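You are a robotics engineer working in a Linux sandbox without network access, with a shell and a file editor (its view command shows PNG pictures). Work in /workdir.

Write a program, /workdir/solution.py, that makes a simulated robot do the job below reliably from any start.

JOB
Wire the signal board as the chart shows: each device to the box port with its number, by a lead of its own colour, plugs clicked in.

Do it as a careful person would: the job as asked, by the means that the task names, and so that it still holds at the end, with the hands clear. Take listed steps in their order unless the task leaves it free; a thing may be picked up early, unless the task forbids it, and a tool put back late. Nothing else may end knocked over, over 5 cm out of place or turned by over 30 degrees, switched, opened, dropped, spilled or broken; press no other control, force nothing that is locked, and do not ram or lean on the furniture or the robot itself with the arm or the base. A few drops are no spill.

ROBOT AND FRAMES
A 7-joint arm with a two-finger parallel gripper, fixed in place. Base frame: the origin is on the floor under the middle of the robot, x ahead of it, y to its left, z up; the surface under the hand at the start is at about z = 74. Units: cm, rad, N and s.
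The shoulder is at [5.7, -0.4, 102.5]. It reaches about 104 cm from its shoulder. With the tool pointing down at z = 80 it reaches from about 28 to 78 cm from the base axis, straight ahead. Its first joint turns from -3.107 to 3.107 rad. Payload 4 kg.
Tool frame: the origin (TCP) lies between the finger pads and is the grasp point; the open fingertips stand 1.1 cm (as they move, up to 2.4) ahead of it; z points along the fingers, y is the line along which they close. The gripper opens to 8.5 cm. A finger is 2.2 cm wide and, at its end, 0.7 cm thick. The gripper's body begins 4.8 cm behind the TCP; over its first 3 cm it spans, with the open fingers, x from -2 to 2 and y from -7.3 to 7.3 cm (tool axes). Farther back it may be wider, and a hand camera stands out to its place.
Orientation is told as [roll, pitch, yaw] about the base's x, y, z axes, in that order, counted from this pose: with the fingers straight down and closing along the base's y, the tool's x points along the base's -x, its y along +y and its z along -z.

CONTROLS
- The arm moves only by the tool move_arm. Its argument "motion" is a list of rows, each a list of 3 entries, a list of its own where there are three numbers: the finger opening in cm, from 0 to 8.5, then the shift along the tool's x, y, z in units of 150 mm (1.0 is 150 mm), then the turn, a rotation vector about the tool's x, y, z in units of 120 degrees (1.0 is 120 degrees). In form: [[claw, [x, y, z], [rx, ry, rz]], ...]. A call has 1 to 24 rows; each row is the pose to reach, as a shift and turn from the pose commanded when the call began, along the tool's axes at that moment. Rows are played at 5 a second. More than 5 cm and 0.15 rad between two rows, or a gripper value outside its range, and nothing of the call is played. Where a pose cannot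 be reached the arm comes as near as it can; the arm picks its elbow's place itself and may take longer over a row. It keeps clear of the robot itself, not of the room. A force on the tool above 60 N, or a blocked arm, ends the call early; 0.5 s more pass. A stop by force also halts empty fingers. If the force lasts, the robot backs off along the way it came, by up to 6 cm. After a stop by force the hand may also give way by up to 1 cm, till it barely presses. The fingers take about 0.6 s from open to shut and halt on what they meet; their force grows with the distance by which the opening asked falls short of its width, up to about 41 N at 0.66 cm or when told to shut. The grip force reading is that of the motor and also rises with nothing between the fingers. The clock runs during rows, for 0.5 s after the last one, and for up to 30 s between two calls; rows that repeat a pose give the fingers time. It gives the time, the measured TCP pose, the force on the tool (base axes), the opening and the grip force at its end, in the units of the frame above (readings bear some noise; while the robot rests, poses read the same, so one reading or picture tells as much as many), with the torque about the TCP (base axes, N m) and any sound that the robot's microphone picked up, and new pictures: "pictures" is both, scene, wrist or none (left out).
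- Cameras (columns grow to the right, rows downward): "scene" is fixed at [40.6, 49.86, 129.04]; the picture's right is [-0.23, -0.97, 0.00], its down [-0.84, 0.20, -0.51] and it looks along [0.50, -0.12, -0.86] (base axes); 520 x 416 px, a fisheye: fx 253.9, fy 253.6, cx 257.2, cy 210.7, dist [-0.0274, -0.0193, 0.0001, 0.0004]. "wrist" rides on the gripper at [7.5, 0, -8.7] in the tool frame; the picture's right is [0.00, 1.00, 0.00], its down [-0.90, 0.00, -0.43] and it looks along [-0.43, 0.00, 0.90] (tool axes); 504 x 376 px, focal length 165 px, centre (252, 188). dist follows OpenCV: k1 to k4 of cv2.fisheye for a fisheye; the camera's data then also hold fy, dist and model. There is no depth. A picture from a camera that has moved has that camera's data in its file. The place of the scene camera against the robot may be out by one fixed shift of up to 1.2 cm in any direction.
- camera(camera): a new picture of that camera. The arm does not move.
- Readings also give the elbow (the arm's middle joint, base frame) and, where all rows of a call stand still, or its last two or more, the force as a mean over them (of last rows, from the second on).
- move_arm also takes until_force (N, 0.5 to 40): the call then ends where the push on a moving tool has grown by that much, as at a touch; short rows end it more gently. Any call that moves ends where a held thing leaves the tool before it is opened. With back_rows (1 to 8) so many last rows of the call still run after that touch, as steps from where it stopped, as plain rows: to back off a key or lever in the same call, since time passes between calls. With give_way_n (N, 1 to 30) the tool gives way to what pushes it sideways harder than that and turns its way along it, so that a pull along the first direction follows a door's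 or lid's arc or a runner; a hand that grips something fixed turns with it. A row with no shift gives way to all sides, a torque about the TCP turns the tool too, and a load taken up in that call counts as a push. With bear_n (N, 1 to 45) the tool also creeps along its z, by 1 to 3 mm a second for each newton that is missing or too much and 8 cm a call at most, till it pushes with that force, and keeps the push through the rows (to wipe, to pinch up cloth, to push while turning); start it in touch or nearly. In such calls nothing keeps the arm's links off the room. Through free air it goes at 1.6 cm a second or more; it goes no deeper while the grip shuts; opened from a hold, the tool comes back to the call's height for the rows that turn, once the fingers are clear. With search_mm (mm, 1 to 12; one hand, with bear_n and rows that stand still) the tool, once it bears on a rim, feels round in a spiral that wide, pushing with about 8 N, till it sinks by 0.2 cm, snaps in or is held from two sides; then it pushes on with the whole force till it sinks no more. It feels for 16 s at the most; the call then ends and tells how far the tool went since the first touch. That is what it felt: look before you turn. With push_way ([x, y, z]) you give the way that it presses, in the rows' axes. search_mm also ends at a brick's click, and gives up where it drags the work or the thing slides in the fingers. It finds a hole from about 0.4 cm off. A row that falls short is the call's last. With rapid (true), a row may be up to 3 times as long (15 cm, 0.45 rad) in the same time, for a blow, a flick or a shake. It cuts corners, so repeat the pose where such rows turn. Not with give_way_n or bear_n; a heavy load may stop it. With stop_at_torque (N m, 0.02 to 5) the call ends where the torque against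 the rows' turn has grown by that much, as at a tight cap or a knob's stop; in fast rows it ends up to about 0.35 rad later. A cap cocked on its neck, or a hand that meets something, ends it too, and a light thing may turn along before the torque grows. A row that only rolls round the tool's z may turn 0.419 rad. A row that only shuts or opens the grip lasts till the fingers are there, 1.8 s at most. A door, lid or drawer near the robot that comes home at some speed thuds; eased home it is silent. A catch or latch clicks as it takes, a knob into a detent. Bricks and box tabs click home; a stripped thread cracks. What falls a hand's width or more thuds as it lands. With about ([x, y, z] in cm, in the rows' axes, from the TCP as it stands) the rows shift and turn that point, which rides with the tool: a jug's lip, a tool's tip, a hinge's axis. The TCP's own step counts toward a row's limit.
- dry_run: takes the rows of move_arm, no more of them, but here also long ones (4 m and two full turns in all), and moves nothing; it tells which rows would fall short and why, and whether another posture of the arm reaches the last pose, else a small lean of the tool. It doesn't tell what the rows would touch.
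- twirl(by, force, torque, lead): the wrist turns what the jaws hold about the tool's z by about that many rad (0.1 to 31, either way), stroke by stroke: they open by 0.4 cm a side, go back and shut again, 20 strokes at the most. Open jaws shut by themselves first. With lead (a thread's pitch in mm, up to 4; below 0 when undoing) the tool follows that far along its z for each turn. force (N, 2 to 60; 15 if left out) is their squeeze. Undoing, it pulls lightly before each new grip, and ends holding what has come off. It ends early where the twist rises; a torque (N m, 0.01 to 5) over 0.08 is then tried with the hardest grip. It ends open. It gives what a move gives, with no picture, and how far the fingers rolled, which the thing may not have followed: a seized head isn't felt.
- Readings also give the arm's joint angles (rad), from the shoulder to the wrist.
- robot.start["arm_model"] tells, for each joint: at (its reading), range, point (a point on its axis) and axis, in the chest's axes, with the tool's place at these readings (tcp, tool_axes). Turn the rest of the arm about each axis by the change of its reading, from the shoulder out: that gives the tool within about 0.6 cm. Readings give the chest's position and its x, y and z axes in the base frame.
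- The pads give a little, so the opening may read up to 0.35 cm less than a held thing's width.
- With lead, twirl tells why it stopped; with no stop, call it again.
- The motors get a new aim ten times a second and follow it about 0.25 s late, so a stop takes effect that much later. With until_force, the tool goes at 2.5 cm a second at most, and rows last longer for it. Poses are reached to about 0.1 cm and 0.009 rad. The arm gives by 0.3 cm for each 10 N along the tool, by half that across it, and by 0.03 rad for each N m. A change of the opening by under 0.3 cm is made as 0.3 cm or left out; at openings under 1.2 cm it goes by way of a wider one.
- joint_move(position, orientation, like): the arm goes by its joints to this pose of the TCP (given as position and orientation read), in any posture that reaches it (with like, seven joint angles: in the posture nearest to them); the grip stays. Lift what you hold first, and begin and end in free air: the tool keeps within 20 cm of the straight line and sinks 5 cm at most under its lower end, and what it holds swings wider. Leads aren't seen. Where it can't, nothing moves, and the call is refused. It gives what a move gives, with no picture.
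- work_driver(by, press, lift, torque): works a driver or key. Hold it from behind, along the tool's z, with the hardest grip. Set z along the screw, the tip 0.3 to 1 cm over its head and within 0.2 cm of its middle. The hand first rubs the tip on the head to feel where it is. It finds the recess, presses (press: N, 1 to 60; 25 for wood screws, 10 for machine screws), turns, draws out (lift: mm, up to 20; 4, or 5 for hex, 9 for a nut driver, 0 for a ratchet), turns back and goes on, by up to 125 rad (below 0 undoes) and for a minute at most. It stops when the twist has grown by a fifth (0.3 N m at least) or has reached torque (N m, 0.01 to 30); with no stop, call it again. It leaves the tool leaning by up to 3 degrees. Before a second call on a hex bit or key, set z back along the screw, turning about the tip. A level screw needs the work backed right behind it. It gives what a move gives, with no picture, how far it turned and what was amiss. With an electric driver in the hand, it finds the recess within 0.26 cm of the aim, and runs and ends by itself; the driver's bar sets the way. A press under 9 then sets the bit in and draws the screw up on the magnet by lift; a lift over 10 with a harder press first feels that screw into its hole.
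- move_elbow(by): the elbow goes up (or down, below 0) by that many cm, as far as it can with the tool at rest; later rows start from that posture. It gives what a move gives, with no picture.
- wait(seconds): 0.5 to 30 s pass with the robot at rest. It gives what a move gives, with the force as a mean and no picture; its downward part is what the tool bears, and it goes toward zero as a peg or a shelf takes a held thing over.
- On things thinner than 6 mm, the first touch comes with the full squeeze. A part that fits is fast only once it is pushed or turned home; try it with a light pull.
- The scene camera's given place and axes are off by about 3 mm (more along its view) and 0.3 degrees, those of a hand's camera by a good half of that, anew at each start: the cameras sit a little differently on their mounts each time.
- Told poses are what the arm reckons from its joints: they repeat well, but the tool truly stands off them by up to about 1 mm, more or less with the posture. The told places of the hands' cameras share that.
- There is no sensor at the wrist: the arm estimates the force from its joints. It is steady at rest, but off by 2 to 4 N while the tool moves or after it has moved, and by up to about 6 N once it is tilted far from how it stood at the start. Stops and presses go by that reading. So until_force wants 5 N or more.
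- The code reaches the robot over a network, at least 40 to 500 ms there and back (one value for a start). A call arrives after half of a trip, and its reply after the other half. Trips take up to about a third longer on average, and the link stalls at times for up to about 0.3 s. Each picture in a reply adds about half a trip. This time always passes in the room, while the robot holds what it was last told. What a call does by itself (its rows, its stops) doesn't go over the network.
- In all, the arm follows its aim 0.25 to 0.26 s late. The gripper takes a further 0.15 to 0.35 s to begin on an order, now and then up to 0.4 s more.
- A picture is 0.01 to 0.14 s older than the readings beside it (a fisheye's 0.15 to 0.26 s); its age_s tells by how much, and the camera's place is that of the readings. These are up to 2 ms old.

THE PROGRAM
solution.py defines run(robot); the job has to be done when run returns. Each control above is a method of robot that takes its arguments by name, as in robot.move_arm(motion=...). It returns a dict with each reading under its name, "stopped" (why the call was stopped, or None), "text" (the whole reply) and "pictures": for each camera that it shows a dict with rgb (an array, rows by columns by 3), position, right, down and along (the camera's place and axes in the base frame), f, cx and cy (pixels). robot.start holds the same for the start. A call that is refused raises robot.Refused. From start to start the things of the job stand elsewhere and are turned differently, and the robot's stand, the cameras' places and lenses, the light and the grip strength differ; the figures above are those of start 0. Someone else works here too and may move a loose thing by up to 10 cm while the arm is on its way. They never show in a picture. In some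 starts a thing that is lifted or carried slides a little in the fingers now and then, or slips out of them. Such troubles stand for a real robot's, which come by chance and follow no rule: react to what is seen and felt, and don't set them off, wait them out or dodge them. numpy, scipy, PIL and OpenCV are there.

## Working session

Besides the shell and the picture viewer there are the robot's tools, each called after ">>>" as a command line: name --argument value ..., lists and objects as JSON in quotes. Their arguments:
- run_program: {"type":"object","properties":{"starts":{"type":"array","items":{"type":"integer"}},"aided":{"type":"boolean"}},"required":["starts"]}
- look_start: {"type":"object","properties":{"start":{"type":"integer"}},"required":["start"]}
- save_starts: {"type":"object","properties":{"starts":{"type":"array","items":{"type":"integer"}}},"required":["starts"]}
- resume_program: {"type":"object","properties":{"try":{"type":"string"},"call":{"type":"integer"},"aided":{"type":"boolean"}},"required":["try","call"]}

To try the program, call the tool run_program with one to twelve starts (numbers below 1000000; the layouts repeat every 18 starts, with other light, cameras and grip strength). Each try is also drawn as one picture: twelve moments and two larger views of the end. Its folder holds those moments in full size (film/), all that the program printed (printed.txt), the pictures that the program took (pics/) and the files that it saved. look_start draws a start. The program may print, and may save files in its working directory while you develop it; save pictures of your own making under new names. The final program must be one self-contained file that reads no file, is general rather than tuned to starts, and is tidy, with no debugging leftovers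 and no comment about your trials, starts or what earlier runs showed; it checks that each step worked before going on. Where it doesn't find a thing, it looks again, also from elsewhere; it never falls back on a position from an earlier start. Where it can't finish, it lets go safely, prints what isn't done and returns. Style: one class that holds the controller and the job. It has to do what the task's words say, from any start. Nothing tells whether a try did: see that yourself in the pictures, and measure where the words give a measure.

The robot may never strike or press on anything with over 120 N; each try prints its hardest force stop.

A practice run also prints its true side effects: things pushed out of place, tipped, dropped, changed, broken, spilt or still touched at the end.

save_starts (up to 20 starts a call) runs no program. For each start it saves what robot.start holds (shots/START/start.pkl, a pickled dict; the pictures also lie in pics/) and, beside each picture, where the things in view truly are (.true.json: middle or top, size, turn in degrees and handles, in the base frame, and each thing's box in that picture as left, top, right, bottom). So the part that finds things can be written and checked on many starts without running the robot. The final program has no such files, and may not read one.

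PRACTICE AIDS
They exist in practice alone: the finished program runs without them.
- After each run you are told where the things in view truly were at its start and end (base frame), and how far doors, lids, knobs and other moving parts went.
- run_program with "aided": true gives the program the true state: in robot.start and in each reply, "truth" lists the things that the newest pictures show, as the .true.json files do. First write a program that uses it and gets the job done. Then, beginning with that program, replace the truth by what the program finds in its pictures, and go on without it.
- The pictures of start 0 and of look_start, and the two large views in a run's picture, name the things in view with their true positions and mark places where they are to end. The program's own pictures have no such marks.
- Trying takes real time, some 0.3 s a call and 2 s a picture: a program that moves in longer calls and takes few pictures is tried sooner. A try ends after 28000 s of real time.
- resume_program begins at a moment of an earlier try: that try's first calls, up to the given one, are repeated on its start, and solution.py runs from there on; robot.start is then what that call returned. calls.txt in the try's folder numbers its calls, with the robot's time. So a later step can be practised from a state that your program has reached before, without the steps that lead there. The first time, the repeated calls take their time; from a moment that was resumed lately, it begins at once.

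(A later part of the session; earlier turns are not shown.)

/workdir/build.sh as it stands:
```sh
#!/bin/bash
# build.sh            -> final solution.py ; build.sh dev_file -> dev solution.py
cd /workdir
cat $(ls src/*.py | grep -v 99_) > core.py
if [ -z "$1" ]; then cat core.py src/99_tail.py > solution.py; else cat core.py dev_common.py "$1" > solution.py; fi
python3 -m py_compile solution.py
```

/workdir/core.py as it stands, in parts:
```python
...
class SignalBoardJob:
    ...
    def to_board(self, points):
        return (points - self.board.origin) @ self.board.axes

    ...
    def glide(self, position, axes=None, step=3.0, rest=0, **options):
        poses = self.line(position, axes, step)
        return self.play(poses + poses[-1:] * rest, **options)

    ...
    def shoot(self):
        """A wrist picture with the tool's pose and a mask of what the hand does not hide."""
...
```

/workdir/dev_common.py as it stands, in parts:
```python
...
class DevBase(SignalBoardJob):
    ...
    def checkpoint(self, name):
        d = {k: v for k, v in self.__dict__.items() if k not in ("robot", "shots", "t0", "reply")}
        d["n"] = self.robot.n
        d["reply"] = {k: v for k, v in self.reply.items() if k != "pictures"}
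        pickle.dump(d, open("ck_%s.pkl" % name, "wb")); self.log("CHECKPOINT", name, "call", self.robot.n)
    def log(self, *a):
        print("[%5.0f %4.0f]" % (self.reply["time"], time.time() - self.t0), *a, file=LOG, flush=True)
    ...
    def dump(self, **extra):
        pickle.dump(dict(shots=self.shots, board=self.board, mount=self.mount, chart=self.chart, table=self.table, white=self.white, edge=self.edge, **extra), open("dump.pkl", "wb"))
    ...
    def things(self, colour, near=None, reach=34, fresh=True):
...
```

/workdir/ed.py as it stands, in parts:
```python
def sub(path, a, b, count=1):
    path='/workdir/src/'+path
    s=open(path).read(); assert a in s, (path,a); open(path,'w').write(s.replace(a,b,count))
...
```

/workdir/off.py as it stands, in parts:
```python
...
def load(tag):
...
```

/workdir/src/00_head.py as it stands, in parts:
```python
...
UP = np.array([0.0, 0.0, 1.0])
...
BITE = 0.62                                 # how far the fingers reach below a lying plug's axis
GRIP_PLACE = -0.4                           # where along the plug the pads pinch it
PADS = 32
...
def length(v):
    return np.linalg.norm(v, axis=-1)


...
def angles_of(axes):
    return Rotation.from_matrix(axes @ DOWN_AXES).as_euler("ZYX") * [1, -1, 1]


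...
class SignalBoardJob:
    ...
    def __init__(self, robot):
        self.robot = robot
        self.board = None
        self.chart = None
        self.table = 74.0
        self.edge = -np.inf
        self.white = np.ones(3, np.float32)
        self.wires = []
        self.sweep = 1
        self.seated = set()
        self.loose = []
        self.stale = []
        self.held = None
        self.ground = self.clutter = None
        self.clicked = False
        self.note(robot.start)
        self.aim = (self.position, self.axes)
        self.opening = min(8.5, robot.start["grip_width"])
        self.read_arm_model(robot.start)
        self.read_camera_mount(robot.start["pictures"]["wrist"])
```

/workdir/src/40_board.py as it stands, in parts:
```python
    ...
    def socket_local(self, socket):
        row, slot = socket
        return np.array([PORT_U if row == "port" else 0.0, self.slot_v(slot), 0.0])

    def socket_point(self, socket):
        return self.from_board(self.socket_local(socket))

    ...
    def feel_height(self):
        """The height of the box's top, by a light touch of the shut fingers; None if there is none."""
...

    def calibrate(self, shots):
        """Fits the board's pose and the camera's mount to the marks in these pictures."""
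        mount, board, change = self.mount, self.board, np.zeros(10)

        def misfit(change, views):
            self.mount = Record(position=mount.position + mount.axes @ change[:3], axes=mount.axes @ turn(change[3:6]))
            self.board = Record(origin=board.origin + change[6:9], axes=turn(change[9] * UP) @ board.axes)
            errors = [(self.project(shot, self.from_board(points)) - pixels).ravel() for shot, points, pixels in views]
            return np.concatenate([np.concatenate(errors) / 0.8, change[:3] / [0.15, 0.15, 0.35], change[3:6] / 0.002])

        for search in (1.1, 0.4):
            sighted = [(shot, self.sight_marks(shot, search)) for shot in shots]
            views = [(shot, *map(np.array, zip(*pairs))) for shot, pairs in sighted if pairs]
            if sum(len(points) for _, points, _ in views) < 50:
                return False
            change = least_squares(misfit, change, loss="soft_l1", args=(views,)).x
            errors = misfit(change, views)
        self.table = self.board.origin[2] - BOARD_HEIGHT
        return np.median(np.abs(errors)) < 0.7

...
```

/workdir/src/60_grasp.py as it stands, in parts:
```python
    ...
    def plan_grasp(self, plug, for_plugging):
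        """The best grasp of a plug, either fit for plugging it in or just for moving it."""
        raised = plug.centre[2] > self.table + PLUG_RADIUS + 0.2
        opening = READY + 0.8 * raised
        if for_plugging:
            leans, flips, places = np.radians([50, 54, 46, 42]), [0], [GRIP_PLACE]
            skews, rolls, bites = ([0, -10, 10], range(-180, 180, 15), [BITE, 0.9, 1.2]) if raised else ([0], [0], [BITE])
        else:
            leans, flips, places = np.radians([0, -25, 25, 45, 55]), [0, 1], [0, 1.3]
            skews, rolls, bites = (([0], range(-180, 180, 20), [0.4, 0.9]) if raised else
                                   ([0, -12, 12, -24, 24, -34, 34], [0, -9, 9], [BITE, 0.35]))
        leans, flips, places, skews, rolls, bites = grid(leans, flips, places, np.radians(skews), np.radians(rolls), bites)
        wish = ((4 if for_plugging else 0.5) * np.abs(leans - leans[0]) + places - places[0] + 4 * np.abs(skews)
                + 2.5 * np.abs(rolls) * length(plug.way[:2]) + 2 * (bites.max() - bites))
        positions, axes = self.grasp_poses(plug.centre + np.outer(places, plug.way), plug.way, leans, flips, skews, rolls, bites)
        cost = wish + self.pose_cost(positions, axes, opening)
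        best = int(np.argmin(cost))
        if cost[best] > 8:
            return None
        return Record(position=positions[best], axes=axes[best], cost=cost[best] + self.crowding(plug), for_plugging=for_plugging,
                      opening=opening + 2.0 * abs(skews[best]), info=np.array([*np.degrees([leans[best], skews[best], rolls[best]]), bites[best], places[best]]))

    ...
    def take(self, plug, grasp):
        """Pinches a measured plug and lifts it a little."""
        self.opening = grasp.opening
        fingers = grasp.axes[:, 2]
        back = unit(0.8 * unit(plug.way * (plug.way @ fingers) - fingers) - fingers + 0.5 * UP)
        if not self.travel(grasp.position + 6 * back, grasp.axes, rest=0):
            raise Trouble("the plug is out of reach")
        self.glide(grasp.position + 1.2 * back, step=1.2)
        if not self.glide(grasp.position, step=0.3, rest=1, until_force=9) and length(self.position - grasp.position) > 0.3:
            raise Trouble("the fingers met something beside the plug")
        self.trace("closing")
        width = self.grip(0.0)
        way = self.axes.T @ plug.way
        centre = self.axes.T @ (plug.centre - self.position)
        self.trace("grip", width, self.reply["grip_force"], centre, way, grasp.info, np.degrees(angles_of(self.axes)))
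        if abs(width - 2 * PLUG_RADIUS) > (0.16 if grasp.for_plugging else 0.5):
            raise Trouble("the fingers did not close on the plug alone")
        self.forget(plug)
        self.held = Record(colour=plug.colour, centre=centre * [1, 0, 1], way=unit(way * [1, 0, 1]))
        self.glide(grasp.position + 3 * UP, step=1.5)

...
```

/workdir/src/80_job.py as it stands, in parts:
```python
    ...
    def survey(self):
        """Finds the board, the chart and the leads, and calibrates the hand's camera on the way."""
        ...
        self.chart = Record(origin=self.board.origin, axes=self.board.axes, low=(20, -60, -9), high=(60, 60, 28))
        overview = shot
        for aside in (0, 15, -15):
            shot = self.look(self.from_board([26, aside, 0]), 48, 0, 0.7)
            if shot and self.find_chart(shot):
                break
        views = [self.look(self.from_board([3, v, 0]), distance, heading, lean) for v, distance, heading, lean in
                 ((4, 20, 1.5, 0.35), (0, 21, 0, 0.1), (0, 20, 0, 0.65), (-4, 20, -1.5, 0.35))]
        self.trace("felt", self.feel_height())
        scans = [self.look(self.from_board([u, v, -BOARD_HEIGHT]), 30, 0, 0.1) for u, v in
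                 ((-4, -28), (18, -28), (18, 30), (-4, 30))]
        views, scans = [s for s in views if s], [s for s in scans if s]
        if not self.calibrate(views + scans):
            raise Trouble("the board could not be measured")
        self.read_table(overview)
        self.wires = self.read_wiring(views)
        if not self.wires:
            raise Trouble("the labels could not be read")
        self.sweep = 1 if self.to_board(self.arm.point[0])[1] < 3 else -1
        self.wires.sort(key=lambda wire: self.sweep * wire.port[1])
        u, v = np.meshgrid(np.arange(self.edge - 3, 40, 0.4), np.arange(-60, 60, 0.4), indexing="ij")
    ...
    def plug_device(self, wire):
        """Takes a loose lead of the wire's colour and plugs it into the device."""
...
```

```bash
cd /workdir; grep -h -E "felt|survey" runs/02[0-4]_*/log.txt | paste - - | cut -c1-120 | head -30; cat d_c.py; cat lg.sh; cat ed.py
```

```text
[   41   36] felt 77.98 #5	[   53   50] survey [51.17  6.93 78.07] 17
[   41   36] felt 78.03 #5	[   53   50] survey [51.2  16.97 78.07] 18
class Dev(DevBase):
    def B(self, fresh=False):
        r = self.scene() if fresh else self.robot.last
        A = self.position + self.axes @ self.held.centre
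        ps = [t for t in r["truth"] if t["name"] == "blue plug"]
        ps = [t for t in ps if length(np.array(t["centre"]) - A) > 1.5 and min(length(np.array(t["centre"]) - o) for o in self.others) > 0.3]
        ls = sorted([t for t in r["truth"] if t["name"] == "blue lead"], key=lambda t: -t["centre"][2])
        s = self.socket_local(self.sock)
        return " ".join("B(%.1f %.1f %.1f t%d)" % (*(self.to_board(np.array(t["centre"])) - s + [0, 0, 4]), t["tilt"]) for t in ps if length(np.array(t["centre"]) - A) < 36) + " L(%.0f %.0f %.0f top %.0f)" % (*(self.to_board(np.array(ls[0]["centre"])) - s + [0, 0, 4]), ls[0]["top_z"] - 74)
def run(robot):
    j = Dev(robot, "/workdir/runs/015_start0/ck_held.pkl")
    try:
        r = j.scene()
        j.others = [np.array(t["centre"]) for t in r["truth"] if t["name"] == "blue plug" and t["centre"][0] > 45]; j.robot.last = r
        j.sock = sock = ("device", 0)
        S = j.socket_point(sock)
        here = j.here()
        j.play_stations([here, np.array([*j.from_board([-12, 20, 27]), here[3], 0, 0])], 3)
        for hd in (90, 60):
            h = np.radians(hd)
            goal = j.hover(sock, h, 0.3); goal[3] = h
            for du, dv in ((-10, 0), (-10, -8), (-12, -14), (-10, 6)):
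                lean = goal[4]
                # hang with the plug upright
                top = np.array([*(S + [du, dv, 26] + 8 * level(h) + [2, 0, 0]), h, 0.0, 0])
                j.play_stations([j.here(), top], 8)
                j.log("HEAD", hd, du, dv, "A", j.to_board(j.position) - j.socket_local(sock), j.B())
                low = top + [0, 0, -7, 0, lean / 2, 0]
                j.play_stations([top, low], 2)
                j.log("   low", j.B())
                mid = (low + goal) / 2
                j.play_stations([low, mid], 0); j.log("   mid", j.B())
                j.play_stations([mid, goal + [0, 0, 2, 0, 0, 0], goal], 5); j.log("   end", j.B(True))
                j.play_stations([goal, goal + [0, 0, 4, 0, 0, 0], np.array([*(S + [-6, 0, 28]), h, 0, 0])], 0)
    except Exception:
        j.log(traceback.format_exc())
    j.dump()
#!/bin/bash
# lg.sh start [pattern-to-drop] [width]
R=$(ls -d /workdir/runs/*_start$1 | tail -1); echo $R; grep -vE "${2:-swing|felt|measured}" $R/log.txt | cut -c1-${3:-230}
def sub(path, a, b, count=1):
    path='/workdir/src/'+path
    s=open(path).read(); assert a in s, (path,a); open(path,'w').write(s.replace(a,b,count))
def between(path, start, end, new):
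    path='/workdir/src/'+path
    s=open(path).read(); a=s.index(start); b=s.index(end,a) if end else len(s); open(path,'w').write(s[:a]+new+s[b:])
```

```bash
cd /workdir; cat runs/024_start1/log.txt | cut -c1-260 | head -60
```

```text
[    9    5] swing True 9.1s
[   41   36] felt 78.03 #5
[   53   50] survey [51.2  16.97 78.07] 18
[   53   50] CHECKPOINT w0 call 26
[   53   50] insertion ('device', 1) -100.0 0.39 #9
[   53   51] chosen blue [-9.95 25.98 -3.2 ] -90.0 False 1.0 #9
[   59   57] measured [-10.05  25.86   0.8 ] [-93.9  -0. ] 0.96 #11
[   66   62] closing | P(-13.5 25.6 0.7 t90) P(-10.0 25.4 0.7 t90) #11
[   67   63] grip 1.53 28.0 [ 0.   -0.    1.68] [-1. -0.  0.] [0.   0.   0.   0.62 0.  ] [86.38 -0.11 -0.29] #11
[   76   77] set down [-11.9  15.   -3.2] -80.0 1.94 #11
[   79   83] chosen blue [-12.11  14.48  -3.2 ] -70.0 True 0 #12
[   84   89] measured [-12.12  14.47   0.8 ] [-64.74  -0.  ] 0.98 #14
[   90   92] closing | P(-11.9 14.0 0.7 t90) #14
[   91   94] grip 1.56 27.1 [-0.36 -0.1   2.24] [0.64 0.   0.77] [50.    0.    0.    0.62 -0.4 ] [-64.61  50.08   0.11] #14
[   92   95] insertion ('device', 1) -100.0 0.32 #14
[  101  108] hanging | L(-12 17 19) P(-13.3 16.5 2.6 t1) P(-12.0 7.8 29.6 t82) #14
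[  105  116] hold [ 0.05 -0.01  0.13  0.01 -0.83] 0.93 | P(-0.1 12.2 8.6 t40) #15
[  137  152] PECKS ('device', 1) -0.13 [0.01, -0.01, -0.01, -0.02, 0.0, -0.02, -0.01, -0.01, -0.72] [0.5 0. ] #15
[  157  185] PUSH False -0.81/8 -0.86/18 -0.87/19 -0.96/18 -0.98/18 -1.23/15 -1.24/21 -1.46/18 -1.55/23 -1.75/23 [0.14 0.25] [-0.05 -0.28] #15
[  158  188] TROUBLE the plug did not click in #15
[  171  206] set down [-11.9  15.   -3.2] -80.0 2.35 #15
[  177  217] insertion ('device', 1) -100.0 0.39 #17
[  177  217] chosen blue [-15.04  11.48  -3.2 ] -110.0 True 0 #17
[  182  221] measured [-15.08  11.36   0.8 ] [-108.59   -0.  ] 0.97 #19
[  189  225] closing | P(-15.2 10.9 0.7 t90) #19
[  191  226] grip 1.56 27.6 [-0.26 -0.14  2.19] [0.64 0.   0.77] [50.    0.    0.    0.62 -0.4 ] [-108.49   50.02   -0.11] #19
[  192  227] insertion ('device', 1) -100.0 0.3 #19
[  201  237] hanging | L(-16 12 21) P(-16.2 13.6 4.8 t4) P(-12.0 8.1 29.2 t43) #19
[  204  242] hold [ 0.08  0.    0.53  0.02 -0.1 ] 0.8 | P(-0.1 12.8 8.5 t1) #20
[  215  255] PECKS ('device', 1) -0.14 [-0.01, -0.44] [-0.25  0.  ] #20
[  219  258] PUSH True -0.52/7 -0.72/15 -1.10/12 [0.04 0.3 ] [0.02 0.13] #20
[  231  267] measured [-5.1  18.93  2.17] [-154.68  -44.68] 0.99 #22
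[  231  267] FREE END [-11.9  15.6] [-5.1  18.93  2.17] [-154.68  -44.68] True | L(-3 18 11) P(-5.4 18.8 1.9 t48) P(0.0 12.5 5.5 t1) #22
[  238  270] play failed: [41.59 39.69 86.88] [ 1.02  1.25  0.36  0.47 -0.07  2.05  1.7 ] ['out of reach, approached as far as the arm can: row 24 (row 24: joint 6 at its end (1 is at the shoulder); short by 1.9 cm and 0.105 rad)']
[  238  271] elbow [ 1.02  1.25  0.36  0.47 -0.07  2.05  1.7 ] -> [ 1.02  1.25  0.36  0.47 -0.07  2.05  1.69] [ 0.   -0.01  0.01] 0.9s
[  244  274] closing | P(-5.4 18.8 1.9 t48) #22
[  245  275] grip 1.56 27.6 [-0.33  0.06  2.26] [ 0.7  -0.    0.72] [46.    0.   60.    0.62 -0.4 ] [165.39 -13.81  39.42] #22
[  246  276] insertion ('port', 0) -90.0 0.15 #22
[  260  295] hold [-0.02  0.01  0.21 -0.1  -0.06] 0.86 | P(9.1 16.7 8.6 t3) #23
[  272  311] PECKS ('port', 0) -0.03 [-0.01, -0.51] [-0.25  0.  ] #23
[  276  315] PUSH True -0.53/7 -0.67/14 -1.15/13 [0.03 0.25] [0.   0.13] #23
[  283  320] elbow [ 0.47  0.94  0.79  1.51 -1.42  1.49 -0.83] -> [ 0.25  0.84  0.37  1.5  -1.19  1.24 -0.9 ] [ 0.01 -0.01 -0.05] 1.8s
[  288  322] CHECKPOINT w1 call 153
[  290  325] insertion ('device', 3) -105.0 0.29 #25
[  290  325] chosen blue [  8.97 -27.42  -3.2 ] 90.0 True 1.0 #25
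[  297  331] measured [  8.97 -27.41   0.8 ] [94.21 -0.  ] 0.87 #27
[  303  335] closing |  #27
[  305  337] grip 1.56 27.6 [-0.47 -0.12  2.32] [ 0.65 -0.    0.76] [50.    0.    0.    0.62 -0.4 ] [94.23 49.79 -0.11] #27
[  306  338] insertion ('device', 3) -105.0 0.24 #27
[  320  355] hanging | L(2 19 12) P(0.0 12.5 5.5 t1) L(-10 15 21) #27
[  324  361] hold [-0.02  0.    0.38 -0.14 -0.22] 0.76 |  #28
[  332  372] PECKS ('device', 3) -0.07 [-0.47] [0. 0.] #28
[  336  376] PUSH True -0.51/8 -0.71/16 -1.11/12 [0.04 0.16] [0. 0.] #28
[  347  384] measured [-10.12  14.75   2.27] [179.68 -50.28] 0.95 #30
[  347  384] FREE END [-11.9  15.2] [-10.12  14.75   2.27] [179.68 -50.28] True | L(2 19 12) P(0.0 12.5 5.5 t1) L(-1 12 11) #30
[  356  390] closing |  #30
[  358  391] grip 1.56 27.7 [-0.04  0.01  1.96] [ 0.64 -0.01  0.76] [50.   0.   0.   1.2 -0.4] [179.48  -0.4   -0.4 ] #30
[  359  393] insertion ('port', 1) -90.0 0.12 #30
[  373  413] hold [-0.2   0.01 -1.53 -0.2  -2.77] 0.69 | L(7 8 10) #31
[  436  515] pecks 2.31 [0.77, 0.76, 1.0, 0.8, 0.83, 0.96, 0.9, 0.67, 0.93, 0.8, 0.71, 1.03, 0.94, 0.89, 0.8, 0.72, 0.73, 1.07, 1.06, 0.84, 1.08] #31
```

```bash
cd /workdir; cat > e1.py <<'EOF'
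from ed import *
sub('00_head.py','GRIP_PLACE = -0.4 ','GRIP_PLACE = -0.1 ')
sub('00_head.py',"        self.clicked = False\n","        self.clicked = False\n        self.idle = 0.0\n")
sub('40_board.py','''    def calibrate(self, shots):
        """Fits the board's pose and the camera's mount to the marks in these pictures."""''','''    def calibrate(self, shots, height):
        """Fits the board's pose and the camera's mount to the marks in these pictures and the felt height."""''')
sub('40_board.py','''            return np.concatenate([np.concatenate(errors) / 0.8, change[:3] / [0.15, 0.15, 0.35], change[3:6] / 0.002])''',
'''            errors.append(np.full(9, 0.0 if height is None else (self.board.origin[2] - height) / 0.06))
            return np.concatenate([np.concatenate(errors) / 0.8, change[:3] / [0.15, 0.15, 0.35], change[3:6] / 0.002])''')
sub('80_job.py','''        self.trace("felt", self.feel_height())
''','''        height = self.feel_height()
''')
sub('80_job.py','self.calibrate(views + scans)','self.calibrate(views + scans, height)')
sub('60_grasp.py','''        self.trace("closing")
''','''        if grasp.flat and grasp.for_plugging:
            touched = not self.glide(grasp.position - 0.7 * UP, step=0.08, until_force=5.5)
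            self.trace("TOUCH", touched, self.position[2] - grasp.position[2], self.position[2], self.reply["ft_force"])
            self.glide(self.position + 0.08 * UP, grasp.axes)
        self.trace("closing")
''')
sub('60_grasp.py','for_plugging=for_plugging,\n','for_plugging=for_plugging, flat=not raised,\n')
EOF
python3 e1.py
cat > d_g.py <<'EOF'
class Dev(DevBase):
    colour = None
    def inhand(self):
        ts = [t for t in self.robot.last.get("truth") or [] if "plug" in t["name"] and length(np.array(t["centre"]) - self.position) < 4]
        if not ts: return "none"
        t = min(ts, key=lambda t: length((np.array(t["centre"]) - self.position) @ self.axes - [0, 0, 2]))
        c = (np.array(t["centre"]) - self.position) @ self.axes
        return "true %s tilt %.1f lean %.1f" % (c, t["tilt"], np.degrees(angles_of(self.axes)[1]))
    def trace(self, *a):
        if a[0] in ("hanging", "grip", "hold", "TOUCH") and self.robot.last.get("truth") is not None:
            if a[0] != "hold": self.shoot()
            a = a + ("|", self.inhand())
            if a[0] == "hanging": a = a + (self.things(self.colour, self.position, 32),)
        if a[0] == "FREE END": a = a + (self.things(self.colour, self.shots[-1].tcp, 24, fresh=False),)
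        super().trace(*a)
def run(robot):
    j = Dev(robot)
    try:
        j.survey(); j.log("survey", j.board.origin, len(j.loose))
        for k, w in enumerate(j.wires[:1]):
            j.checkpoint("w%d" % k); j.colour = w.colour
            j.plug_device(w)
            j.log("AFTER", j.socket_local(w.device), j.to_board(w.end), j.things(w.colour, j.socket_point(w.device), 28))
    except Exception:
        j.log(traceback.format_exc())
    j.dump()
EOF
./build.sh d_g.py
```

```text
(no output)
```

>>> run_program --starts '[0,1,2,4,5,7]' --aided true

```text
start 0: the program ran to its end; ended at 125 s after 70 calls; force stops 0; side effects: none; picture: runs/026_start0/film.png
truly, at the start (base frame, cm): yellow lead middle [69.1, 34.3, 74.3]; yellow plug middle [68.3, 24.2, 74.8], turned 111.0 degrees; yellow plug middle [71.7, 24.6, 74.8], turned 153.0 degrees; blue lead middle [43.0, 41.1, 74.3]; blue plug middle [38.2, 32.3, 74.8], turned 28.0 degrees; blue plug middle [41.4, 31.2, 74.8], turned 133.0 degrees; yellow lead middle [71.3, 43.4, 74.5]; yellow plug middle [70.0, 33.3, 74.8], turned -7.0 degrees; yellow plug middle [73.7, 33.5, 74.8], turned 5.0 degrees; blue lead middle [49.6, 42.2, 74.3]; blue plug middle [48.5, 32.2, 74.8], turned 50.0 degrees; blue plug middle [51.8, 32.4, 74.8], turned 155.0 degrees; red lead middle [40.3, 2.4, 74.3]; red plug middle [37.0, 12.0, 74.8], turned -144.0 degrees; red plug middle [40.4, 12.5, 74.8], turned -17.0 degrees; blue lead middle [70.0, -22.1, 74.3]
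truly, at the end (base frame, cm): yellow lead middle [69.1, 34.3, 74.3]; yellow plug middle [68.3, 24.2, 74.8], turned 111.0 degrees; yellow plug middle [71.7, 24.6, 74.8], turned 153.0 degrees; blue lead middle [44.0, 26.5, 80.9]; blue plug middle [31.5, 26.8, 72.0], turned -175.0 degrees; blue plug middle [51.2, 19.6, 79.6], turned -103.0 degrees; yellow lead middle [71.3, 43.4, 74.5]; yellow plug middle [70.0, 33.3, 74.8], turned -7.0 degrees; yellow plug middle [73.7, 33.5, 74.8], turned 5.0 degrees; blue lead middle [49.6, 42.2, 74.3]; blue plug middle [48.5, 32.2, 74.8], turned 50.0 degrees; blue plug middle [51.8, 32.4, 74.8], turned 155.0 degrees; red lead middle [40.3, 2.4, 74.3]; red plug middle [37.0, 12.0, 74.8], turned -144.0 degrees; red plug middle [40.4, 12.5, 74.8], turned -17.0 degrees; blue lead middle [70.0, -22.1, 74.3]

start 1: the program ran to its end; ended at 99 s after 57 calls; force stops 0; side effects: sb blue1 lead a on the floor; sb blue1 lead b on the floor; picture: runs/026_start1/film.png
truly, at the start (base frame, cm): yellow lead middle [62.1, 52.5, 74.3]; yellow plug middle [60.5, 42.5, 74.8], turned 110.0 degrees; yellow plug middle [63.9, 42.6, 74.8], turned 160.0 degrees; blue lead middle [40.1, 52.4, 74.3]; blue plug middle [37.8, 42.6, 74.8], turned 43.0 degrees; blue plug middle [41.2, 42.4, 74.8], turned 148.0 degrees; yellow lead middle [73.6, 54.6, 74.3]; yellow plug middle [72.8, 44.6, 74.8], turned 115.0 degrees; yellow plug middle [76.1, 44.9, 74.8], turned 164.0 degrees; blue lead middle [53.0, 56.3, 74.3]; blue plug middle [52.6, 46.2, 74.8], turned 54.0 degrees; blue plug middle [56.0, 46.7, 74.8], turned 159.0 degrees; red lead middle [37.6, 11.8, 74.3]; red plug middle [36.4, 21.9, 74.8], turned -156.0 degrees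; red plug middle [39.8, 21.7, 74.8], turned -29.0 degrees; blue lead middle [62.6, -19.8, 74.3]
truly, at the end (base frame, cm): yellow lead middle [62.1, 52.5, 74.3]; yellow plug middle [60.5, 42.5, 74.8], turned 110.0 degrees; yellow plug middle [63.9, 42.6, 74.8], turned 160.0 degrees; blue lead middle [33.4, 42.6, 68.4]; blue plug middle [35.0, 42.9, 53.6], turned -149.0 degrees; blue plug middle [37.9, 32.1, 74.8], turned -145.0 degrees; yellow lead middle [73.6, 54.6, 74.3]; yellow plug middle [72.8, 44.6, 74.8], turned 115.0 degrees; yellow plug middle [76.1, 44.9, 74.8], turned 164.0 degrees; blue lead middle [53.0, 56.3, 74.3]; blue plug middle [52.6, 46.2, 74.8], turned 54.0 degrees; blue plug middle [56.0, 46.7, 74.8], turned 159.0 degrees; red lead middle [37.6, 11.8, 74.3]; red plug middle [36.4, 21.9, 74.8], turned -156.0 degrees; red plug middle [39.8, 21.7, 74.8], turned -29.0 degrees; blue lead middle [62.6, -19.8, 74.3]

start 2: the program ran to its end; ended at 108 s after 55 calls; force stops 0; side effects: none; picture: runs/026_start2/film.png
truly, at the start (base frame, cm): yellow lead middle [62.5, 38.3, 74.3]; yellow plug middle [60.3, 28.5, 74.8], turned 107.0 degrees; yellow plug middle [63.7, 28.3, 74.8], turned 156.0 degrees; blue lead middle [40.4, 38.8, 74.3]; blue plug middle [40.6, 28.8, 74.8], turned 57.0 degrees; blue plug middle [43.9, 29.4, 74.8], turned 162.0 degrees; yellow lead middle [67.5, 42.0, 74.3]; yellow plug middle [67.8, 31.9, 74.8], turned 121.0 degrees; yellow plug middle [71.1, 32.5, 74.8], turned 170.0 degrees; blue lead middle [55.6, 36.5, 74.3]; blue plug middle [53.3, 26.7, 74.8], turned 43.0 degrees; blue plug middle [56.7, 26.5, 74.8], turned 148.0 degrees; red lead middle [37.2, -5.5, 74.3]; red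 plug middle [36.9, 4.7, 74.8], turned -161.0 degrees; red plug middle [40.2, 4.2, 74.8], turned -34.0 degrees; blue lead middle [62.0, -34.6, 74.3]
truly, at the end (base frame, cm): yellow lead middle [62.5, 38.3, 74.3]; yellow plug middle [60.3, 28.5, 74.8], turned 107.0 degrees; blue lead middle [52.8, 22.4, 81.9]; blue plug middle [42.4, 25.6, 75.3], turned 119.0 degrees; blue plug middle [51.2, 14.6, 79.6], turned -114.0 degrees; yellow lead middle [67.5, 42.0, 74.3]; yellow plug middle [67.8, 31.9, 74.8], turned 121.0 degrees; yellow plug middle [71.1, 32.5, 74.8], turned 170.0 degrees; blue lead middle [55.6, 36.5, 74.3]; red lead middle [37.2, -5.5, 74.3]; red plug middle [36.9, 4.7, 74.8], turned -161.0 degrees; red plug middle [40.2, 4.2, 74.8], turned -34.0 degrees; blue lead middle [62.0, -34.6, 74.3]; blue plug middle [60.3, -24.6, 74.8], turned -80.0 degrees; blue plug middle [63.7, -24.6, 74.8], turned -48.0 degrees; yellow lead middle [55.4, -33.1, 74.3]

start 4: the program ran to its end; ended at 113 s after 57 calls; force stops 0; side effects: none; picture: runs/026_start4/film.png
truly, at the start (base frame, cm): yellow lead middle [57.0, 43.5, 74.3]; yellow plug middle [55.3, 33.5, 74.8], turned 100.0 degrees; yellow plug middle [58.7, 33.5, 74.8], turned 161.0 degrees; blue lead middle [34.0, 33.6, 74.3]; blue plug middle [31.5, 23.8, 74.8], turned 42.0 degrees; blue plug middle [34.9, 23.6, 74.8], turned 147.0 degrees; yellow lead middle [69.9, 31.9, 74.3]; yellow plug middle [65.4, 22.8, 74.8], turned 93.0 degrees; yellow plug middle [68.7, 21.8, 74.8], turned 143.0 degrees; blue lead middle [49.9, 42.5, 74.3]; blue plug middle [48.5, 32.5, 74.8], turned 48.0 degrees; blue plug middle [51.9, 32.6, 74.8], turned 153.0 degrees; red lead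 middle [35.4, 5.5, 74.3]; red plug middle [34.0, 15.6, 74.8], turned -155.0 degrees; red plug middle [37.4, 15.4, 74.8], turned -29.0 degrees; blue lead middle [62.4, -22.6, 74.3]
truly, at the end (base frame, cm): yellow lead middle [57.0, 43.5, 74.3]; yellow plug middle [55.3, 33.5, 74.8], turned 100.0 degrees; yellow plug middle [58.7, 33.5, 74.8], turned 161.0 degrees; blue lead middle [47.1, 28.4, 81.5]; blue plug middle [36.5, 34.0, 75.3], turned 117.0 degrees; blue plug middle [46.2, 19.6, 79.6], turned -96.0 degrees; yellow lead middle [69.9, 31.9, 74.3]; yellow plug middle [65.4, 22.8, 74.8], turned 93.0 degrees; yellow plug middle [68.7, 21.8, 74.8], turned 143.0 degrees; blue lead middle [49.9, 42.5, 74.3]; blue plug middle [51.9, 32.6, 74.8], turned 153.0 degrees; red lead middle [35.4, 5.5, 74.3]; red plug middle [34.0, 15.6, 74.8], turned -155.0 degrees; red plug middle [37.4, 15.4, 74.8], turned -29.0 degrees; blue lead middle [62.4, -22.6, 74.3]; yellow lead middle [52.3, -27.5, 74.3]

start 5: the program ran to its end; ended at 142 s after 75 calls; force stops 0; side effects: none; picture: runs/026_start5/film.png
truly, at the start (base frame, cm): yellow lead middle [76.0, 39.7, 74.3]; yellow plug middle [76.4, 29.6, 74.8], turned 119.0 degrees; yellow plug middle [79.7, 30.3, 74.8], turned 163.0 degrees; blue lead middle [55.4, 44.6, 74.3]; blue plug middle [48.9, 36.9, 74.8], turned 16.0 degrees; blue plug middle [51.8, 35.2, 74.8], turned 121.0 degrees; yellow lead middle [72.7, 47.6, 74.5]; yellow plug middle [73.2, 37.5, 74.8], turned -168.0 degrees; yellow plug middle [76.6, 38.2, 74.8], turned -160.0 degrees; blue lead middle [62.6, 50.9, 74.3]; blue plug middle [64.1, 41.0, 74.8], turned 65.0 degrees; blue plug middle [67.3, 42.0, 74.8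], turned 170.0 degrees; red lead middle [52.5, 7.0, 74.3]; red plug middle [48.9, 16.4, 74.8], turned -130.0 degrees; red plug middle [52.2, 17.1, 74.8], turned -14.0 degrees; blue lead middle [72.5, -23.0, 74.3]
truly, at the end (base frame, cm): yellow lead middle [76.0, 39.7, 74.3]; yellow plug middle [76.4, 29.6, 74.8], turned 119.0 degrees; yellow plug middle [79.7, 30.3, 74.8], turned 163.0 degrees; blue lead middle [61.9, 30.8, 83.6]; blue plug middle [54.0, 27.2, 75.8], turned 151.0 degrees; blue plug middle [61.2, 24.6, 79.6], turned 158.0 degrees; yellow lead middle [72.7, 47.6, 74.5]; yellow plug middle [73.2, 37.5, 74.8], turned -168.0 degrees; yellow plug middle [76.6, 38.2, 74.8], turned -160.0 degrees; blue lead middle [62.6, 50.9, 74.3]; blue plug middle [64.1, 41.0, 74.8], turned 65.0 degrees; blue plug middle [67.3, 42.0, 74.8], turned 170.0 degrees; red lead middle [52.5, 7.0, 74.3]; red plug middle [48.9, 16.4, 74.8], turned -130.0 degrees; red plug middle [52.2, 17.1, 74.8], turned -14.0 degrees; blue lead middle [72.5, -23.0, 74.3]

start 7: the program ran to its end; ended at 119 s after 58 calls; force stops 0; side effects: none; picture: runs/026_start7/film.png
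truly, at the start (base frame, cm): yellow lead middle [72.0, 33.5, 74.3]; yellow plug middle [70.3, 23.5, 74.8], turned 100.0 degrees; yellow plug middle [73.7, 23.5, 74.8], turned 161.0 degrees; blue lead middle [53.8, 34.4, 74.3]; blue plug middle [55.5, 24.5, 74.8], turned 66.0 degrees; blue plug middle [58.7, 25.7, 74.8], turned 171.0 degrees; yellow lead middle [82.5, 28.8, 74.3]; yellow plug middle [79.6, 19.1, 74.8], turned 103.0 degrees; yellow plug middle [83.0, 18.7, 74.8], turned 153.0 degrees; blue lead middle [64.4, 33.8, 74.3]; blue plug middle [63.4, 23.8, 74.8], turned 50.0 degrees; blue plug middle [66.8, 24.1, 74.8], turned 156.0 degrees; red lead middle [51.1, -3.6, 74.3]; red plug middle [49.1, 6.3, 74.8], turned -151.0 degrees; red plug middle [52.5, 6.4, 74.8], turned -25.0 degrees; blue lead middle [79.5, -30.3, 74.8]
truly, at the end (base frame, cm): blue lead middle [61.8, -23.6, 81.0]; blue plug middle [61.2, -15.7, 79.6], turned 109.0 degrees; blue plug middle [51.0, -23.0, 75.2], turned -130.0 degrees; blue lead middle [64.4, 33.8, 74.3]; blue plug middle [63.4, 23.8, 74.8], turned 50.0 degrees; red lead middle [51.1, -3.6, 74.3]; red plug middle [49.1, 6.3, 74.8], turned -151.0 degrees; red plug middle [52.5, 6.4, 74.8], turned -25.0 degrees; blue lead middle [79.5, -30.3, 74.8]; blue plug middle [76.4, -21.1, 74.8], turned -1.0 degrees; blue plug middle [79.7, -20.2, 74.8], turned -90.0 degrees; yellow lead middle [66.1, -40.0, 74.3]; yellow plug middle [63.5, -30.3, 74.8], turned -53.0 degrees; yellow plug middle [66.9, -29.9, 74.8], turned -34.0 degrees; blue lead middle [72.6, -38.3, 74.3]; blue plug middle [74.3, -28.3, 74.8], turned -103.0 degrees
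```

```bash
cd /workdir; for s in 0 1 2 4 5 7; do ./lg.sh $s "swing|measured|CHECK|insertion|closing" 200; done
```

```text
/workdir/runs/026_start0
[   55   35] survey [51.16  6.93 77.98] 18
[   55   35] chosen blue [-9.71 24.77 -3.2 ] -110.0 True 1.0 #9
[   70   47] TOUCH True -0.19 76.43 [0.7, 1.1, 1.9] | true [-0.11 -0.02  2.23] tilt 90.0 lean 46.0 #12
[   73   49] grip 1.55 40.9 [-0.47 -0.02  2.01] [ 0.7  -0.    0.72] [46.    0.    0.    0.62 -0.1 ] [-109.41   45.89    0.  ] | true [-0.15 -0.02  2.31] tilt 91.0 lean 45.9 #13
[   83   62] hanging | true [-0.15 -0.04  2.26] tilt 43.0 lean -2.2 L(-10 23 22) P(-12.0 23.7 5.5 t5) P(-10.8 16.3 29.7 t43) #14
[   87   66] hold [ 0.05  0.08  0.55 -0.04 -0.04] 0.92 | true [-0.23  0.03  2.34] tilt 1.0 lean -44.2 #15
[  115   91] PECKS ('device', 1) -0.04 [0.01, 0.01, 0.01, 0.01, 0.0, 0.04, 0.01, -0.47] [-0.5  0. ] #15
[  119   95] PUSH True -0.52/9 -0.67/15 -1.08/14 [0.15 0.49] [0.07 0.25] #15
[  124   99] AFTER [ 0.  12.6  0. ] [-11.9  23.6  -2. ] L(-7 20 7) P(-19.7 19.8 -2.0 t38) P(0.0 12.7 5.6 t0) L(-2 35 0) P(-2.7 25.3 0.8 t90) P(0.6 25.5 0.8 t90)
/workdir/runs/026_start1
[   52   35] survey [51.21 16.97 78.04] 18
[   52   36] chosen blue [-10.05  25.9   -3.2 ] -90.0 False 1.0 #9
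[   67   46] grip 1.53 27.9 [0.03 0.   1.61] [-1.  0.  0.] [0.   0.   0.   0.62 0.  ] [86.21 -0.23 -0.29] | true [-0.42 -0.02  1.65] tilt 90.0 lean -0.2 #12
[   76   56] set down [-11.9  15.   -3.2] -80.0 1.94 #12
[   78   58] chosen blue [-11.85  15.07  -3.2 ] -80.0 True 1.0 #13
[   92   68] TOUCH True -0.27 76.34 [-1.9, 1.4, 1.9] | true [-0.18  0.04  2.19] tilt 90.0 lean 50.3 #16
[   95   71] grip 1.56 27.5 [-0.51  0.05  1.86] [0.64 0.   0.77] [50.    0.    0.    0.62 -0.1 ] [-85.12  50.02   0.4 ] | true [-0.17 -0.04  2.34] tilt 90.0 lean 50.0 #17
[   98   75] Traceback (most recent call last):
  File "solution.py", line 1496, in run
    j.plug_device(w)
    ~~~~~~~~~~~~~^^^
  File "solution.py", line 1350, in plug_device
    wire.end = self.carry_lead(wire.device, heading, bend)
               ~~~~~~~~~~~~~~~^^^^^^^^^^^^^^^^^^^^^^^^^^^^
  File "solution.py", line 1169, in carry_lead
    if not self.take_route(plan):
           ~~~~~~~~~~~~~~~^^^^^^
  File "solution.py", line 496, in take_route
    raise Trouble("the hand was stopped on its way: " + self.reply["stopped"])

/workdir/runs/026_start2
[   56   38] survey [51.24  1.98 78.04] 18
[   56   39] chosen blue [-7.42 27.94 -3.2 ] -80.0 True 1.0 #9
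[   72   50] TOUCH True -0.23 76.37 [0.7, 0.5, 2.3] | true [-0.23 -0.12  2.17] tilt 90.0 lean 49.8 #12
[   76   53] grip 1.56 30.9 [-0.55 -0.17  1.88] [0.64 0.   0.77] [50.    0.    0.    0.62 -0.1 ] [-78.93  50.02  -0.57] | true [-0.25  0.04  2.31] tilt 90.0 lean 50.0 #13
[   87   67] hanging | true [-0.25  0.04  2.32] tilt 45.0 lean 2.1 L(-10 24 22) P(-11.9 23.6 5.5 t5) P(-10.6 16.3 29.7 t45) #14
[   91   73] hold [ 0.02  0.06  0.24 -0.15 -0.21] 0.82 | true [-0.23 -0.02  2.29] tilt 3.0 lean -39.9 #15
[  100   82] PECKS ('device', 1) 0.01 [-0.45] [0. 0.] #15
[  103   86] PUSH True -0.52/8 -1.11/10 [-0.01  0.08] [0. 0.] #15
[  108   90] AFTER [ 0.  12.6  0. ] [-11.9  23.6  -2. ] L(2 20 8) P(-8.8 23.6 1.3 t68) P(-0.0 12.6 5.6 t1) L(4 35 0) P(2.1 24.7 0.8 t90) P(5.5 24.5 0.8 t90)
/workdir/runs/026_start4
[   58   40] survey [46.26  6.99 78.03] 18
[   58   40] chosen blue [-11.45  17.09  -3.2 ] -90.0 True 1.0 #9
[   74   51] TOUCH True -0.23 76.36 [0.3, 0.5, -0.1] | true [-0.15 -0.04  2.25] tilt 90.0 lean 50.0 #12
[   77   54] grip 1.56 35.1 [-0.5  -0.03  1.93] [0.64 0.   0.77] [50.    0.    0.    0.62 -0.1 ] [-94.8   50.02   0.29] | true [-0.2   0.06  2.32] tilt 90.0 lean 50.0 #13
[   88   69] hanging | true [-0.24  0.    2.3 ] tilt 42.0 lean 1.8 L(-10 24 22) P(-13.3 25.8 5.9 t7) P(-10.6 16.2 29.7 t42) #14
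[   92   76] hold [ 0.04  0.01  0.31  0.02 -0.03] 0.95 | true [-0.22  0.08  2.3 ] tilt 1.0 lean -40.1 #15
[  104   87] PECKS ('device', 1) -0.0 [-0.01, -0.48] [-0.25  0.  ] #15
[  107   90] PUSH True -0.58/9 -1.11/11 [0.04 0.23] [0.02 0.13] #15
[  113   94] AFTER [ 0.  12.6  0. ] [-11.9  23.6  -2. ] L(1 21 7) P(-9.7 27.0 1.3 t68) P(-0.1 12.6 5.6 t1) L(4 36 0) P(5.7 25.6 0.8 t90)
/workdir/runs/026_start5
[   31   19] elbow [ 0.8   0.62  0.53  2.38  0.09 -0.39 -0.53] -> [ 0.74  0.6   0.45  2.38 -0.04 -0.39 -0.4 ] [0.05 0.02 0.08] 1.9s
[   57   39] survey [61.24 12.   78.1 ] 18
[   57   40] chosen blue [-9.05 23.69 -3.2 ] -120.0 False 1.0 #9
[   72   49] grip 1.56 26.7 [-0.05 -0.05  1.7 ] [-1.  0.  0.] [0.   0.   0.   0.62 0.  ] [59.39 -0.    0.  ] | true [-0.62  0.02  1.8 ] tilt 91.0 lean -0.0 #12
[   83   63] set down [-11.9  15.   -3.2] -60.0 2.62 #12
[   87   70] chosen blue [-12.19  14.87  -3.2 ] -50.0 True 0 #13
[  101   80] TOUCH True -0.29 76.38 [1.4, 1.2, 0.1] | true [-0.13  0.09  2.31] tilt 90.0 lean 50.2 #16
[  105   82] grip 1.56 27.2 [-0.46  0.04  1.91] [ 0.65 -0.01  0.76] [50.    0.    0.    0.62 -0.1 ] [-54.58  49.79   0.29] | true [-0.21 -0.02  2.37] tilt 90.0 lean 49.8 #17
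[  110   87] elbow [ 1.56  1.24  1.01  1.53 -0.14  0.96 -1.76] -> [ 1.08  1.    0.09  1.51  0.78  1.18 -2.49] [ 0.03  0.03 -0.03] 3.0s
[  119   97] hanging | true [-0.16  0.02  2.43] tilt 42.0 lean 1.9 L(-11 17 23) P(-11.1 15.6 6.9 t5) P(-11.8 8.3 29.6 t42) #18
[  123  103] hold [ 0.03  0.    0.27 -0.02  0.04] 0.93 | true [-0.22  0.03  2.4 ] tilt 1.0 lean -40.0 #19
[  132  110] PECKS ('device', 1) -0.06 [-0.29] [0. 0.] #19
[  137  114] PUSH True -0.48/8 -0.67/16 -1.08/11 [0.04 0.05] [0. 0.] #19
[  142  117] AFTER [ 0.  12.6  0. ] [-11.9  15.6  -2. ] L(1 19 9) P(-7.2 15.2 1.7 t54) P(-0.0 12.6 5.5 t0) L(1 39 0) P(2.9 29.0 0.7 t90) P(6.1 30.0 0.7 t90)
/workdir/runs/026_start7
[   58   37] survey [61.22 -3.04 78.05] 18
[   58   37] chosen blue [-5.9  28.14 -3.2 ] -70.0 True -1.0 #9
[   75   49] TOUCH True -0.26 76.36 [1.3, 1.1, 0.3] | true [-0.15 -0.09  2.25] tilt 90.0 lean 50.0 #12
[   78   52] grip 1.56 28.7 [-0.47 -0.14  1.86] [0.64 0.   0.77] [50.    0.    0.    0.62 -0.1 ] [-70.62  50.08   0.52] | true [-0.21 -0.03  2.24] tilt 90.0 lean 50.1 #13
[   94   69] hanging | true [-0.21  0.01  2.23] tilt 43.0 lean 2.3 L(-10 -24 22) P(-10.5 -16.4 29.5 t43) P(-12.6 -24.6 5.4 t5) #14
[   98   75] hold [0.01 0.01 0.22 0.11 0.01] 0.97 | true [-0.18  0.01  2.3 ] tilt 2.0 lean -39.8 #15
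[  110   87] PECKS ('device', 7) -0.03 [-0.01, -0.47] [-0.25  0.  ] #15
[  113   90] PUSH True -0.54/6 -1.08/10 [ 0.07 -0.25] [ 0.04 -0.12] #15
[  119   95] AFTER [  0.  -12.6   0. ] [-11.9 -23.6  -2. ] L(1 -21 7) P(-0.0 -12.7 5.5 t3) P(-10.2 -20.0 1.1 t75) L(18 -27 1) P(15.2 -18.1 0.7 t90) P(18.5 -17.2 0.7 t90) L(11 -35 0) P(13.1 -25.3 0.7 t
```

```bash
cd /workdir; tail -5 runs/026_start1/calls.txt | cut -c1-400; tail -3 runs/026_start1/log.txt | cut -c1-300; ls runs/026_start1/film runs/026_start1/pics | head -50
```

```text
53 93.2 s move_arm
54 94.8 s move_arm
55 94.9 s camera
56 96.2 s move_arm
57 98.5 s move_arm
    raise Trouble("the hand was stopped on its way: " + self.reply["stopped"])
<run_path>.Trouble: the hand was stopped on its way: stopped in row 9: the held thing left the tool; the commanded pose is now the measured one

runs/026_start1/film:
00_0s.png
01_9s.png
02_22s.png
03_29s.png
04_43s.png
05_49s.png
06_62s.png
07_68s.png
08_82s.png
09_87s.png
10_98s.png
11_99s.png

runs/026_start1/pics:
000_scene.json
000_scene.png
000_wrist.json
000_wrist.png
005_wrist.json
005_wrist.png
008_wrist.json
008_wrist.png
011_wrist.json
011_wrist.png
013_wrist.json
013_wrist.png
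016_wrist.json
016_wrist.png
018_wrist.json
018_wrist.png
026_wrist.json
026_wrist.png
028_wrist.json
028_wrist.png
031_wrist.json
031_wrist.png
033_wrist.json
033_wrist.png
036_wrist.json
036_wrist.png
038_wrist.json
038_wrist.png
044_wrist.json
044_wrist.png
054_wrist.json
054_wrist.png
057_wrist.json
057_wrist.png
059_wrist.json
```

View /workdir/runs/026_start1/film.png

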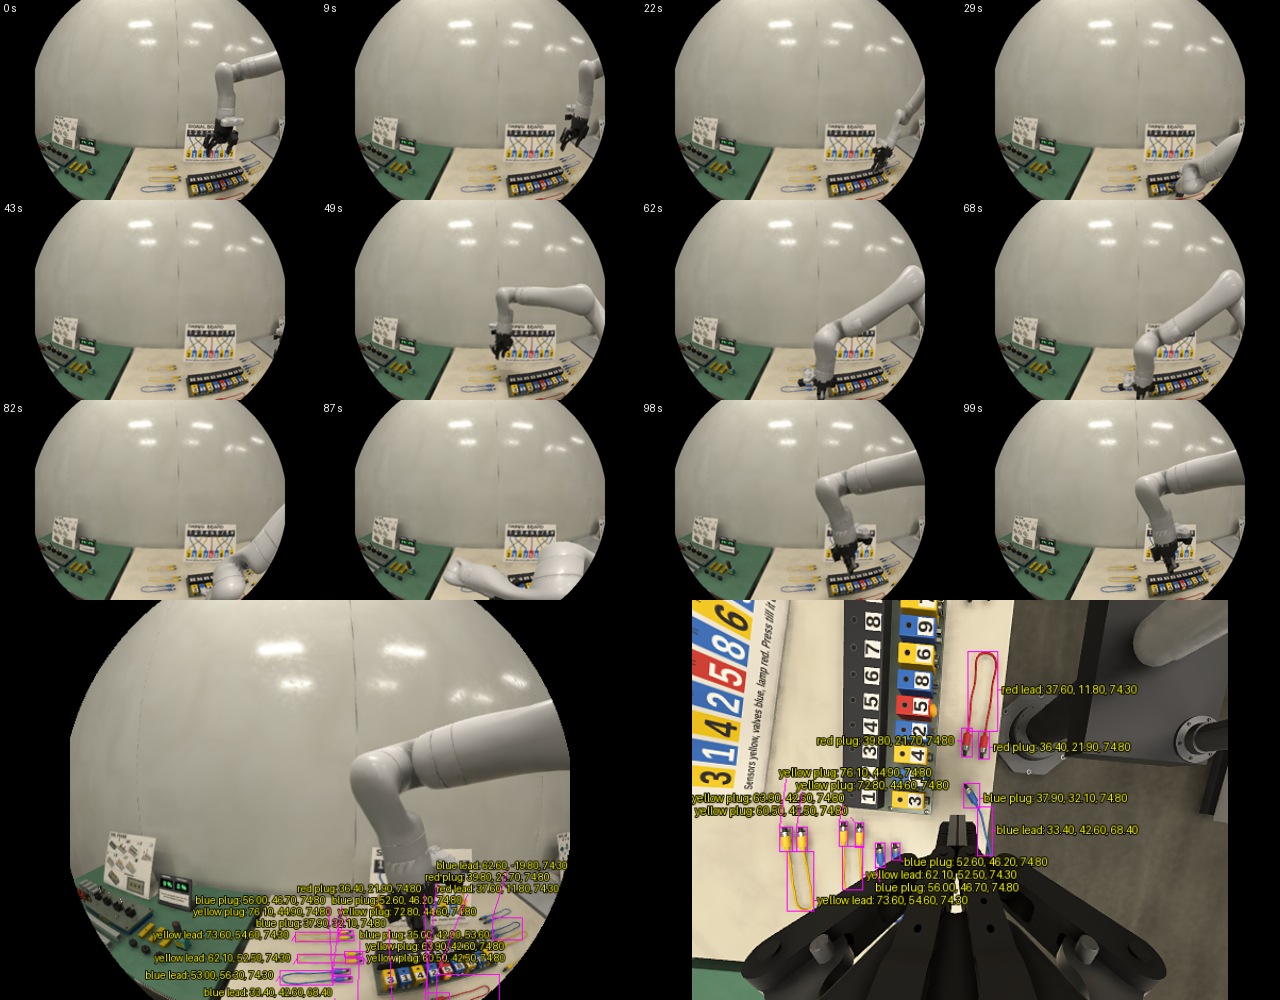

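```bash
cd /workdir; cat off.py; cat > hv.py <<'EOF'
import pickle, sys, numpy as np, cv2
from off import *
items=[a.split(':') for a in sys.argv[1:]]
tiles=[]
for run,i in items:
    d=pickle.load(open('runs/%s/dump.pkl'%run,'rb')); s=d['shots'][int(i)]
    t=cv2.resize(s.rgb[130:260,207:297],None,fx=3,fy=3,interpolation=cv2.INTER_CUBIC)
    cv2.putText(t,run[:3]+run[9:]+':'+i,(2,14),0,0.5,(0,255,0),1); tiles.append(t)
while len(tiles)%5: tiles.append(0*tiles[0])
cv2.imwrite('v/h.png',np.vstack([np.hstack(tiles[k:k+5]) for k in range(0,len(tiles),5)])[...,::-1])
EOF
python3 hv.py 026_start0:13 026_start0:15 026_start2:13 026_start2:15 026_start5:19 024_start1:15 024_start1:20 024_start1:23 024_start1:28 024_start1:31
```

```text
# offline helpers
import pickle,glob,sys,numpy as np,cv2,time
from core import *
np.set_printoptions(precision=2,suppress=True,linewidth=200)
class FakeRobot:
    class Refused(Exception): pass
def load(tag):
    d=sorted(glob.glob('runs/*'+tag))[-1]
    st=int(d.split('start')[-1])
    D=pickle.load(open(d+'/dump.pkl','rb'))
    r=FakeRobot(); r.start=pickle.load(open('shots/%d/start.pkl'%(st%18),'rb'))
    j=SignalBoardJob(r); j.mount=D['mount']; j.board=D['board']; j.chart=D['chart']
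    for k in ('table','white','edge'):
        if k in D: setattr(j,k,D[k])
    shots=[]
    for s in D['shots']:
        s.rgb=s.rgb.astype(np.float32); s.tints={}
        if not hasattr(s,'free'):
            rows,columns=np.indices(s.rgb.shape[:2])
            s.free=(rows<s.centre[1]+4.5+0.6*np.maximum(np.abs(columns-s.centre[0])-50,0)).astype(np.float32)
        shots.append(s)
    return j,shots,D
def save(name,ims,cols=1,scale=1):
    ims=[np.clip(i,0,255).astype(np.uint8) for i in ims]
    ims=[np.dstack([i]*3) if i.ndim==2 else i for i in ims]
    H=max(i.shape[0] for i in ims);W=max(i.shape[1] for i in ims)
    ims=[cv2.copyMakeBorder(i,0,H-i.shape[0]+2,0,W-i.shape[1]+2,cv2.BORDER_CONSTANT) for i in ims]
    while len(ims)%cols: ims.append(ims[0]*0)
    im=np.vstack([np.hstack(ims[i:i+cols]) for i in range(0,len(ims),cols)])
    if scale!=1: im=cv2.resize(im,None,fx=scale,fy=scale,interpolation=cv2.INTER_CUBIC if scale>1 else cv2.INTER_AREA)
    cv2.imwrite('v/'+name+'.png',im[...,::-1])
def draw_plug(j,s,im,p,col=(255,0,255),k=1):
    f=axes_from(p.way,np.cross(p.way,p.centre-j.eye(s)[0])); c=np.array([level(a) for a in np.arange(16)*np.pi/8])@f.T
    for part in (BARREL,PIN):
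        r=(j.project(s,np.concatenate([p.centre+a*p.way+b*c for a,b in part]))+.5)*k-.5
        cv2.polylines(im,[(cv2.convexHull(r.astype(np.float32))*16).astype(np.int32)],True,col,1,cv2.LINE_AA,4)
def bright(s): return np.clip(s.rgb*210/np.percentile(s.rgb,90),0,255).astype(np.uint8).copy()
```

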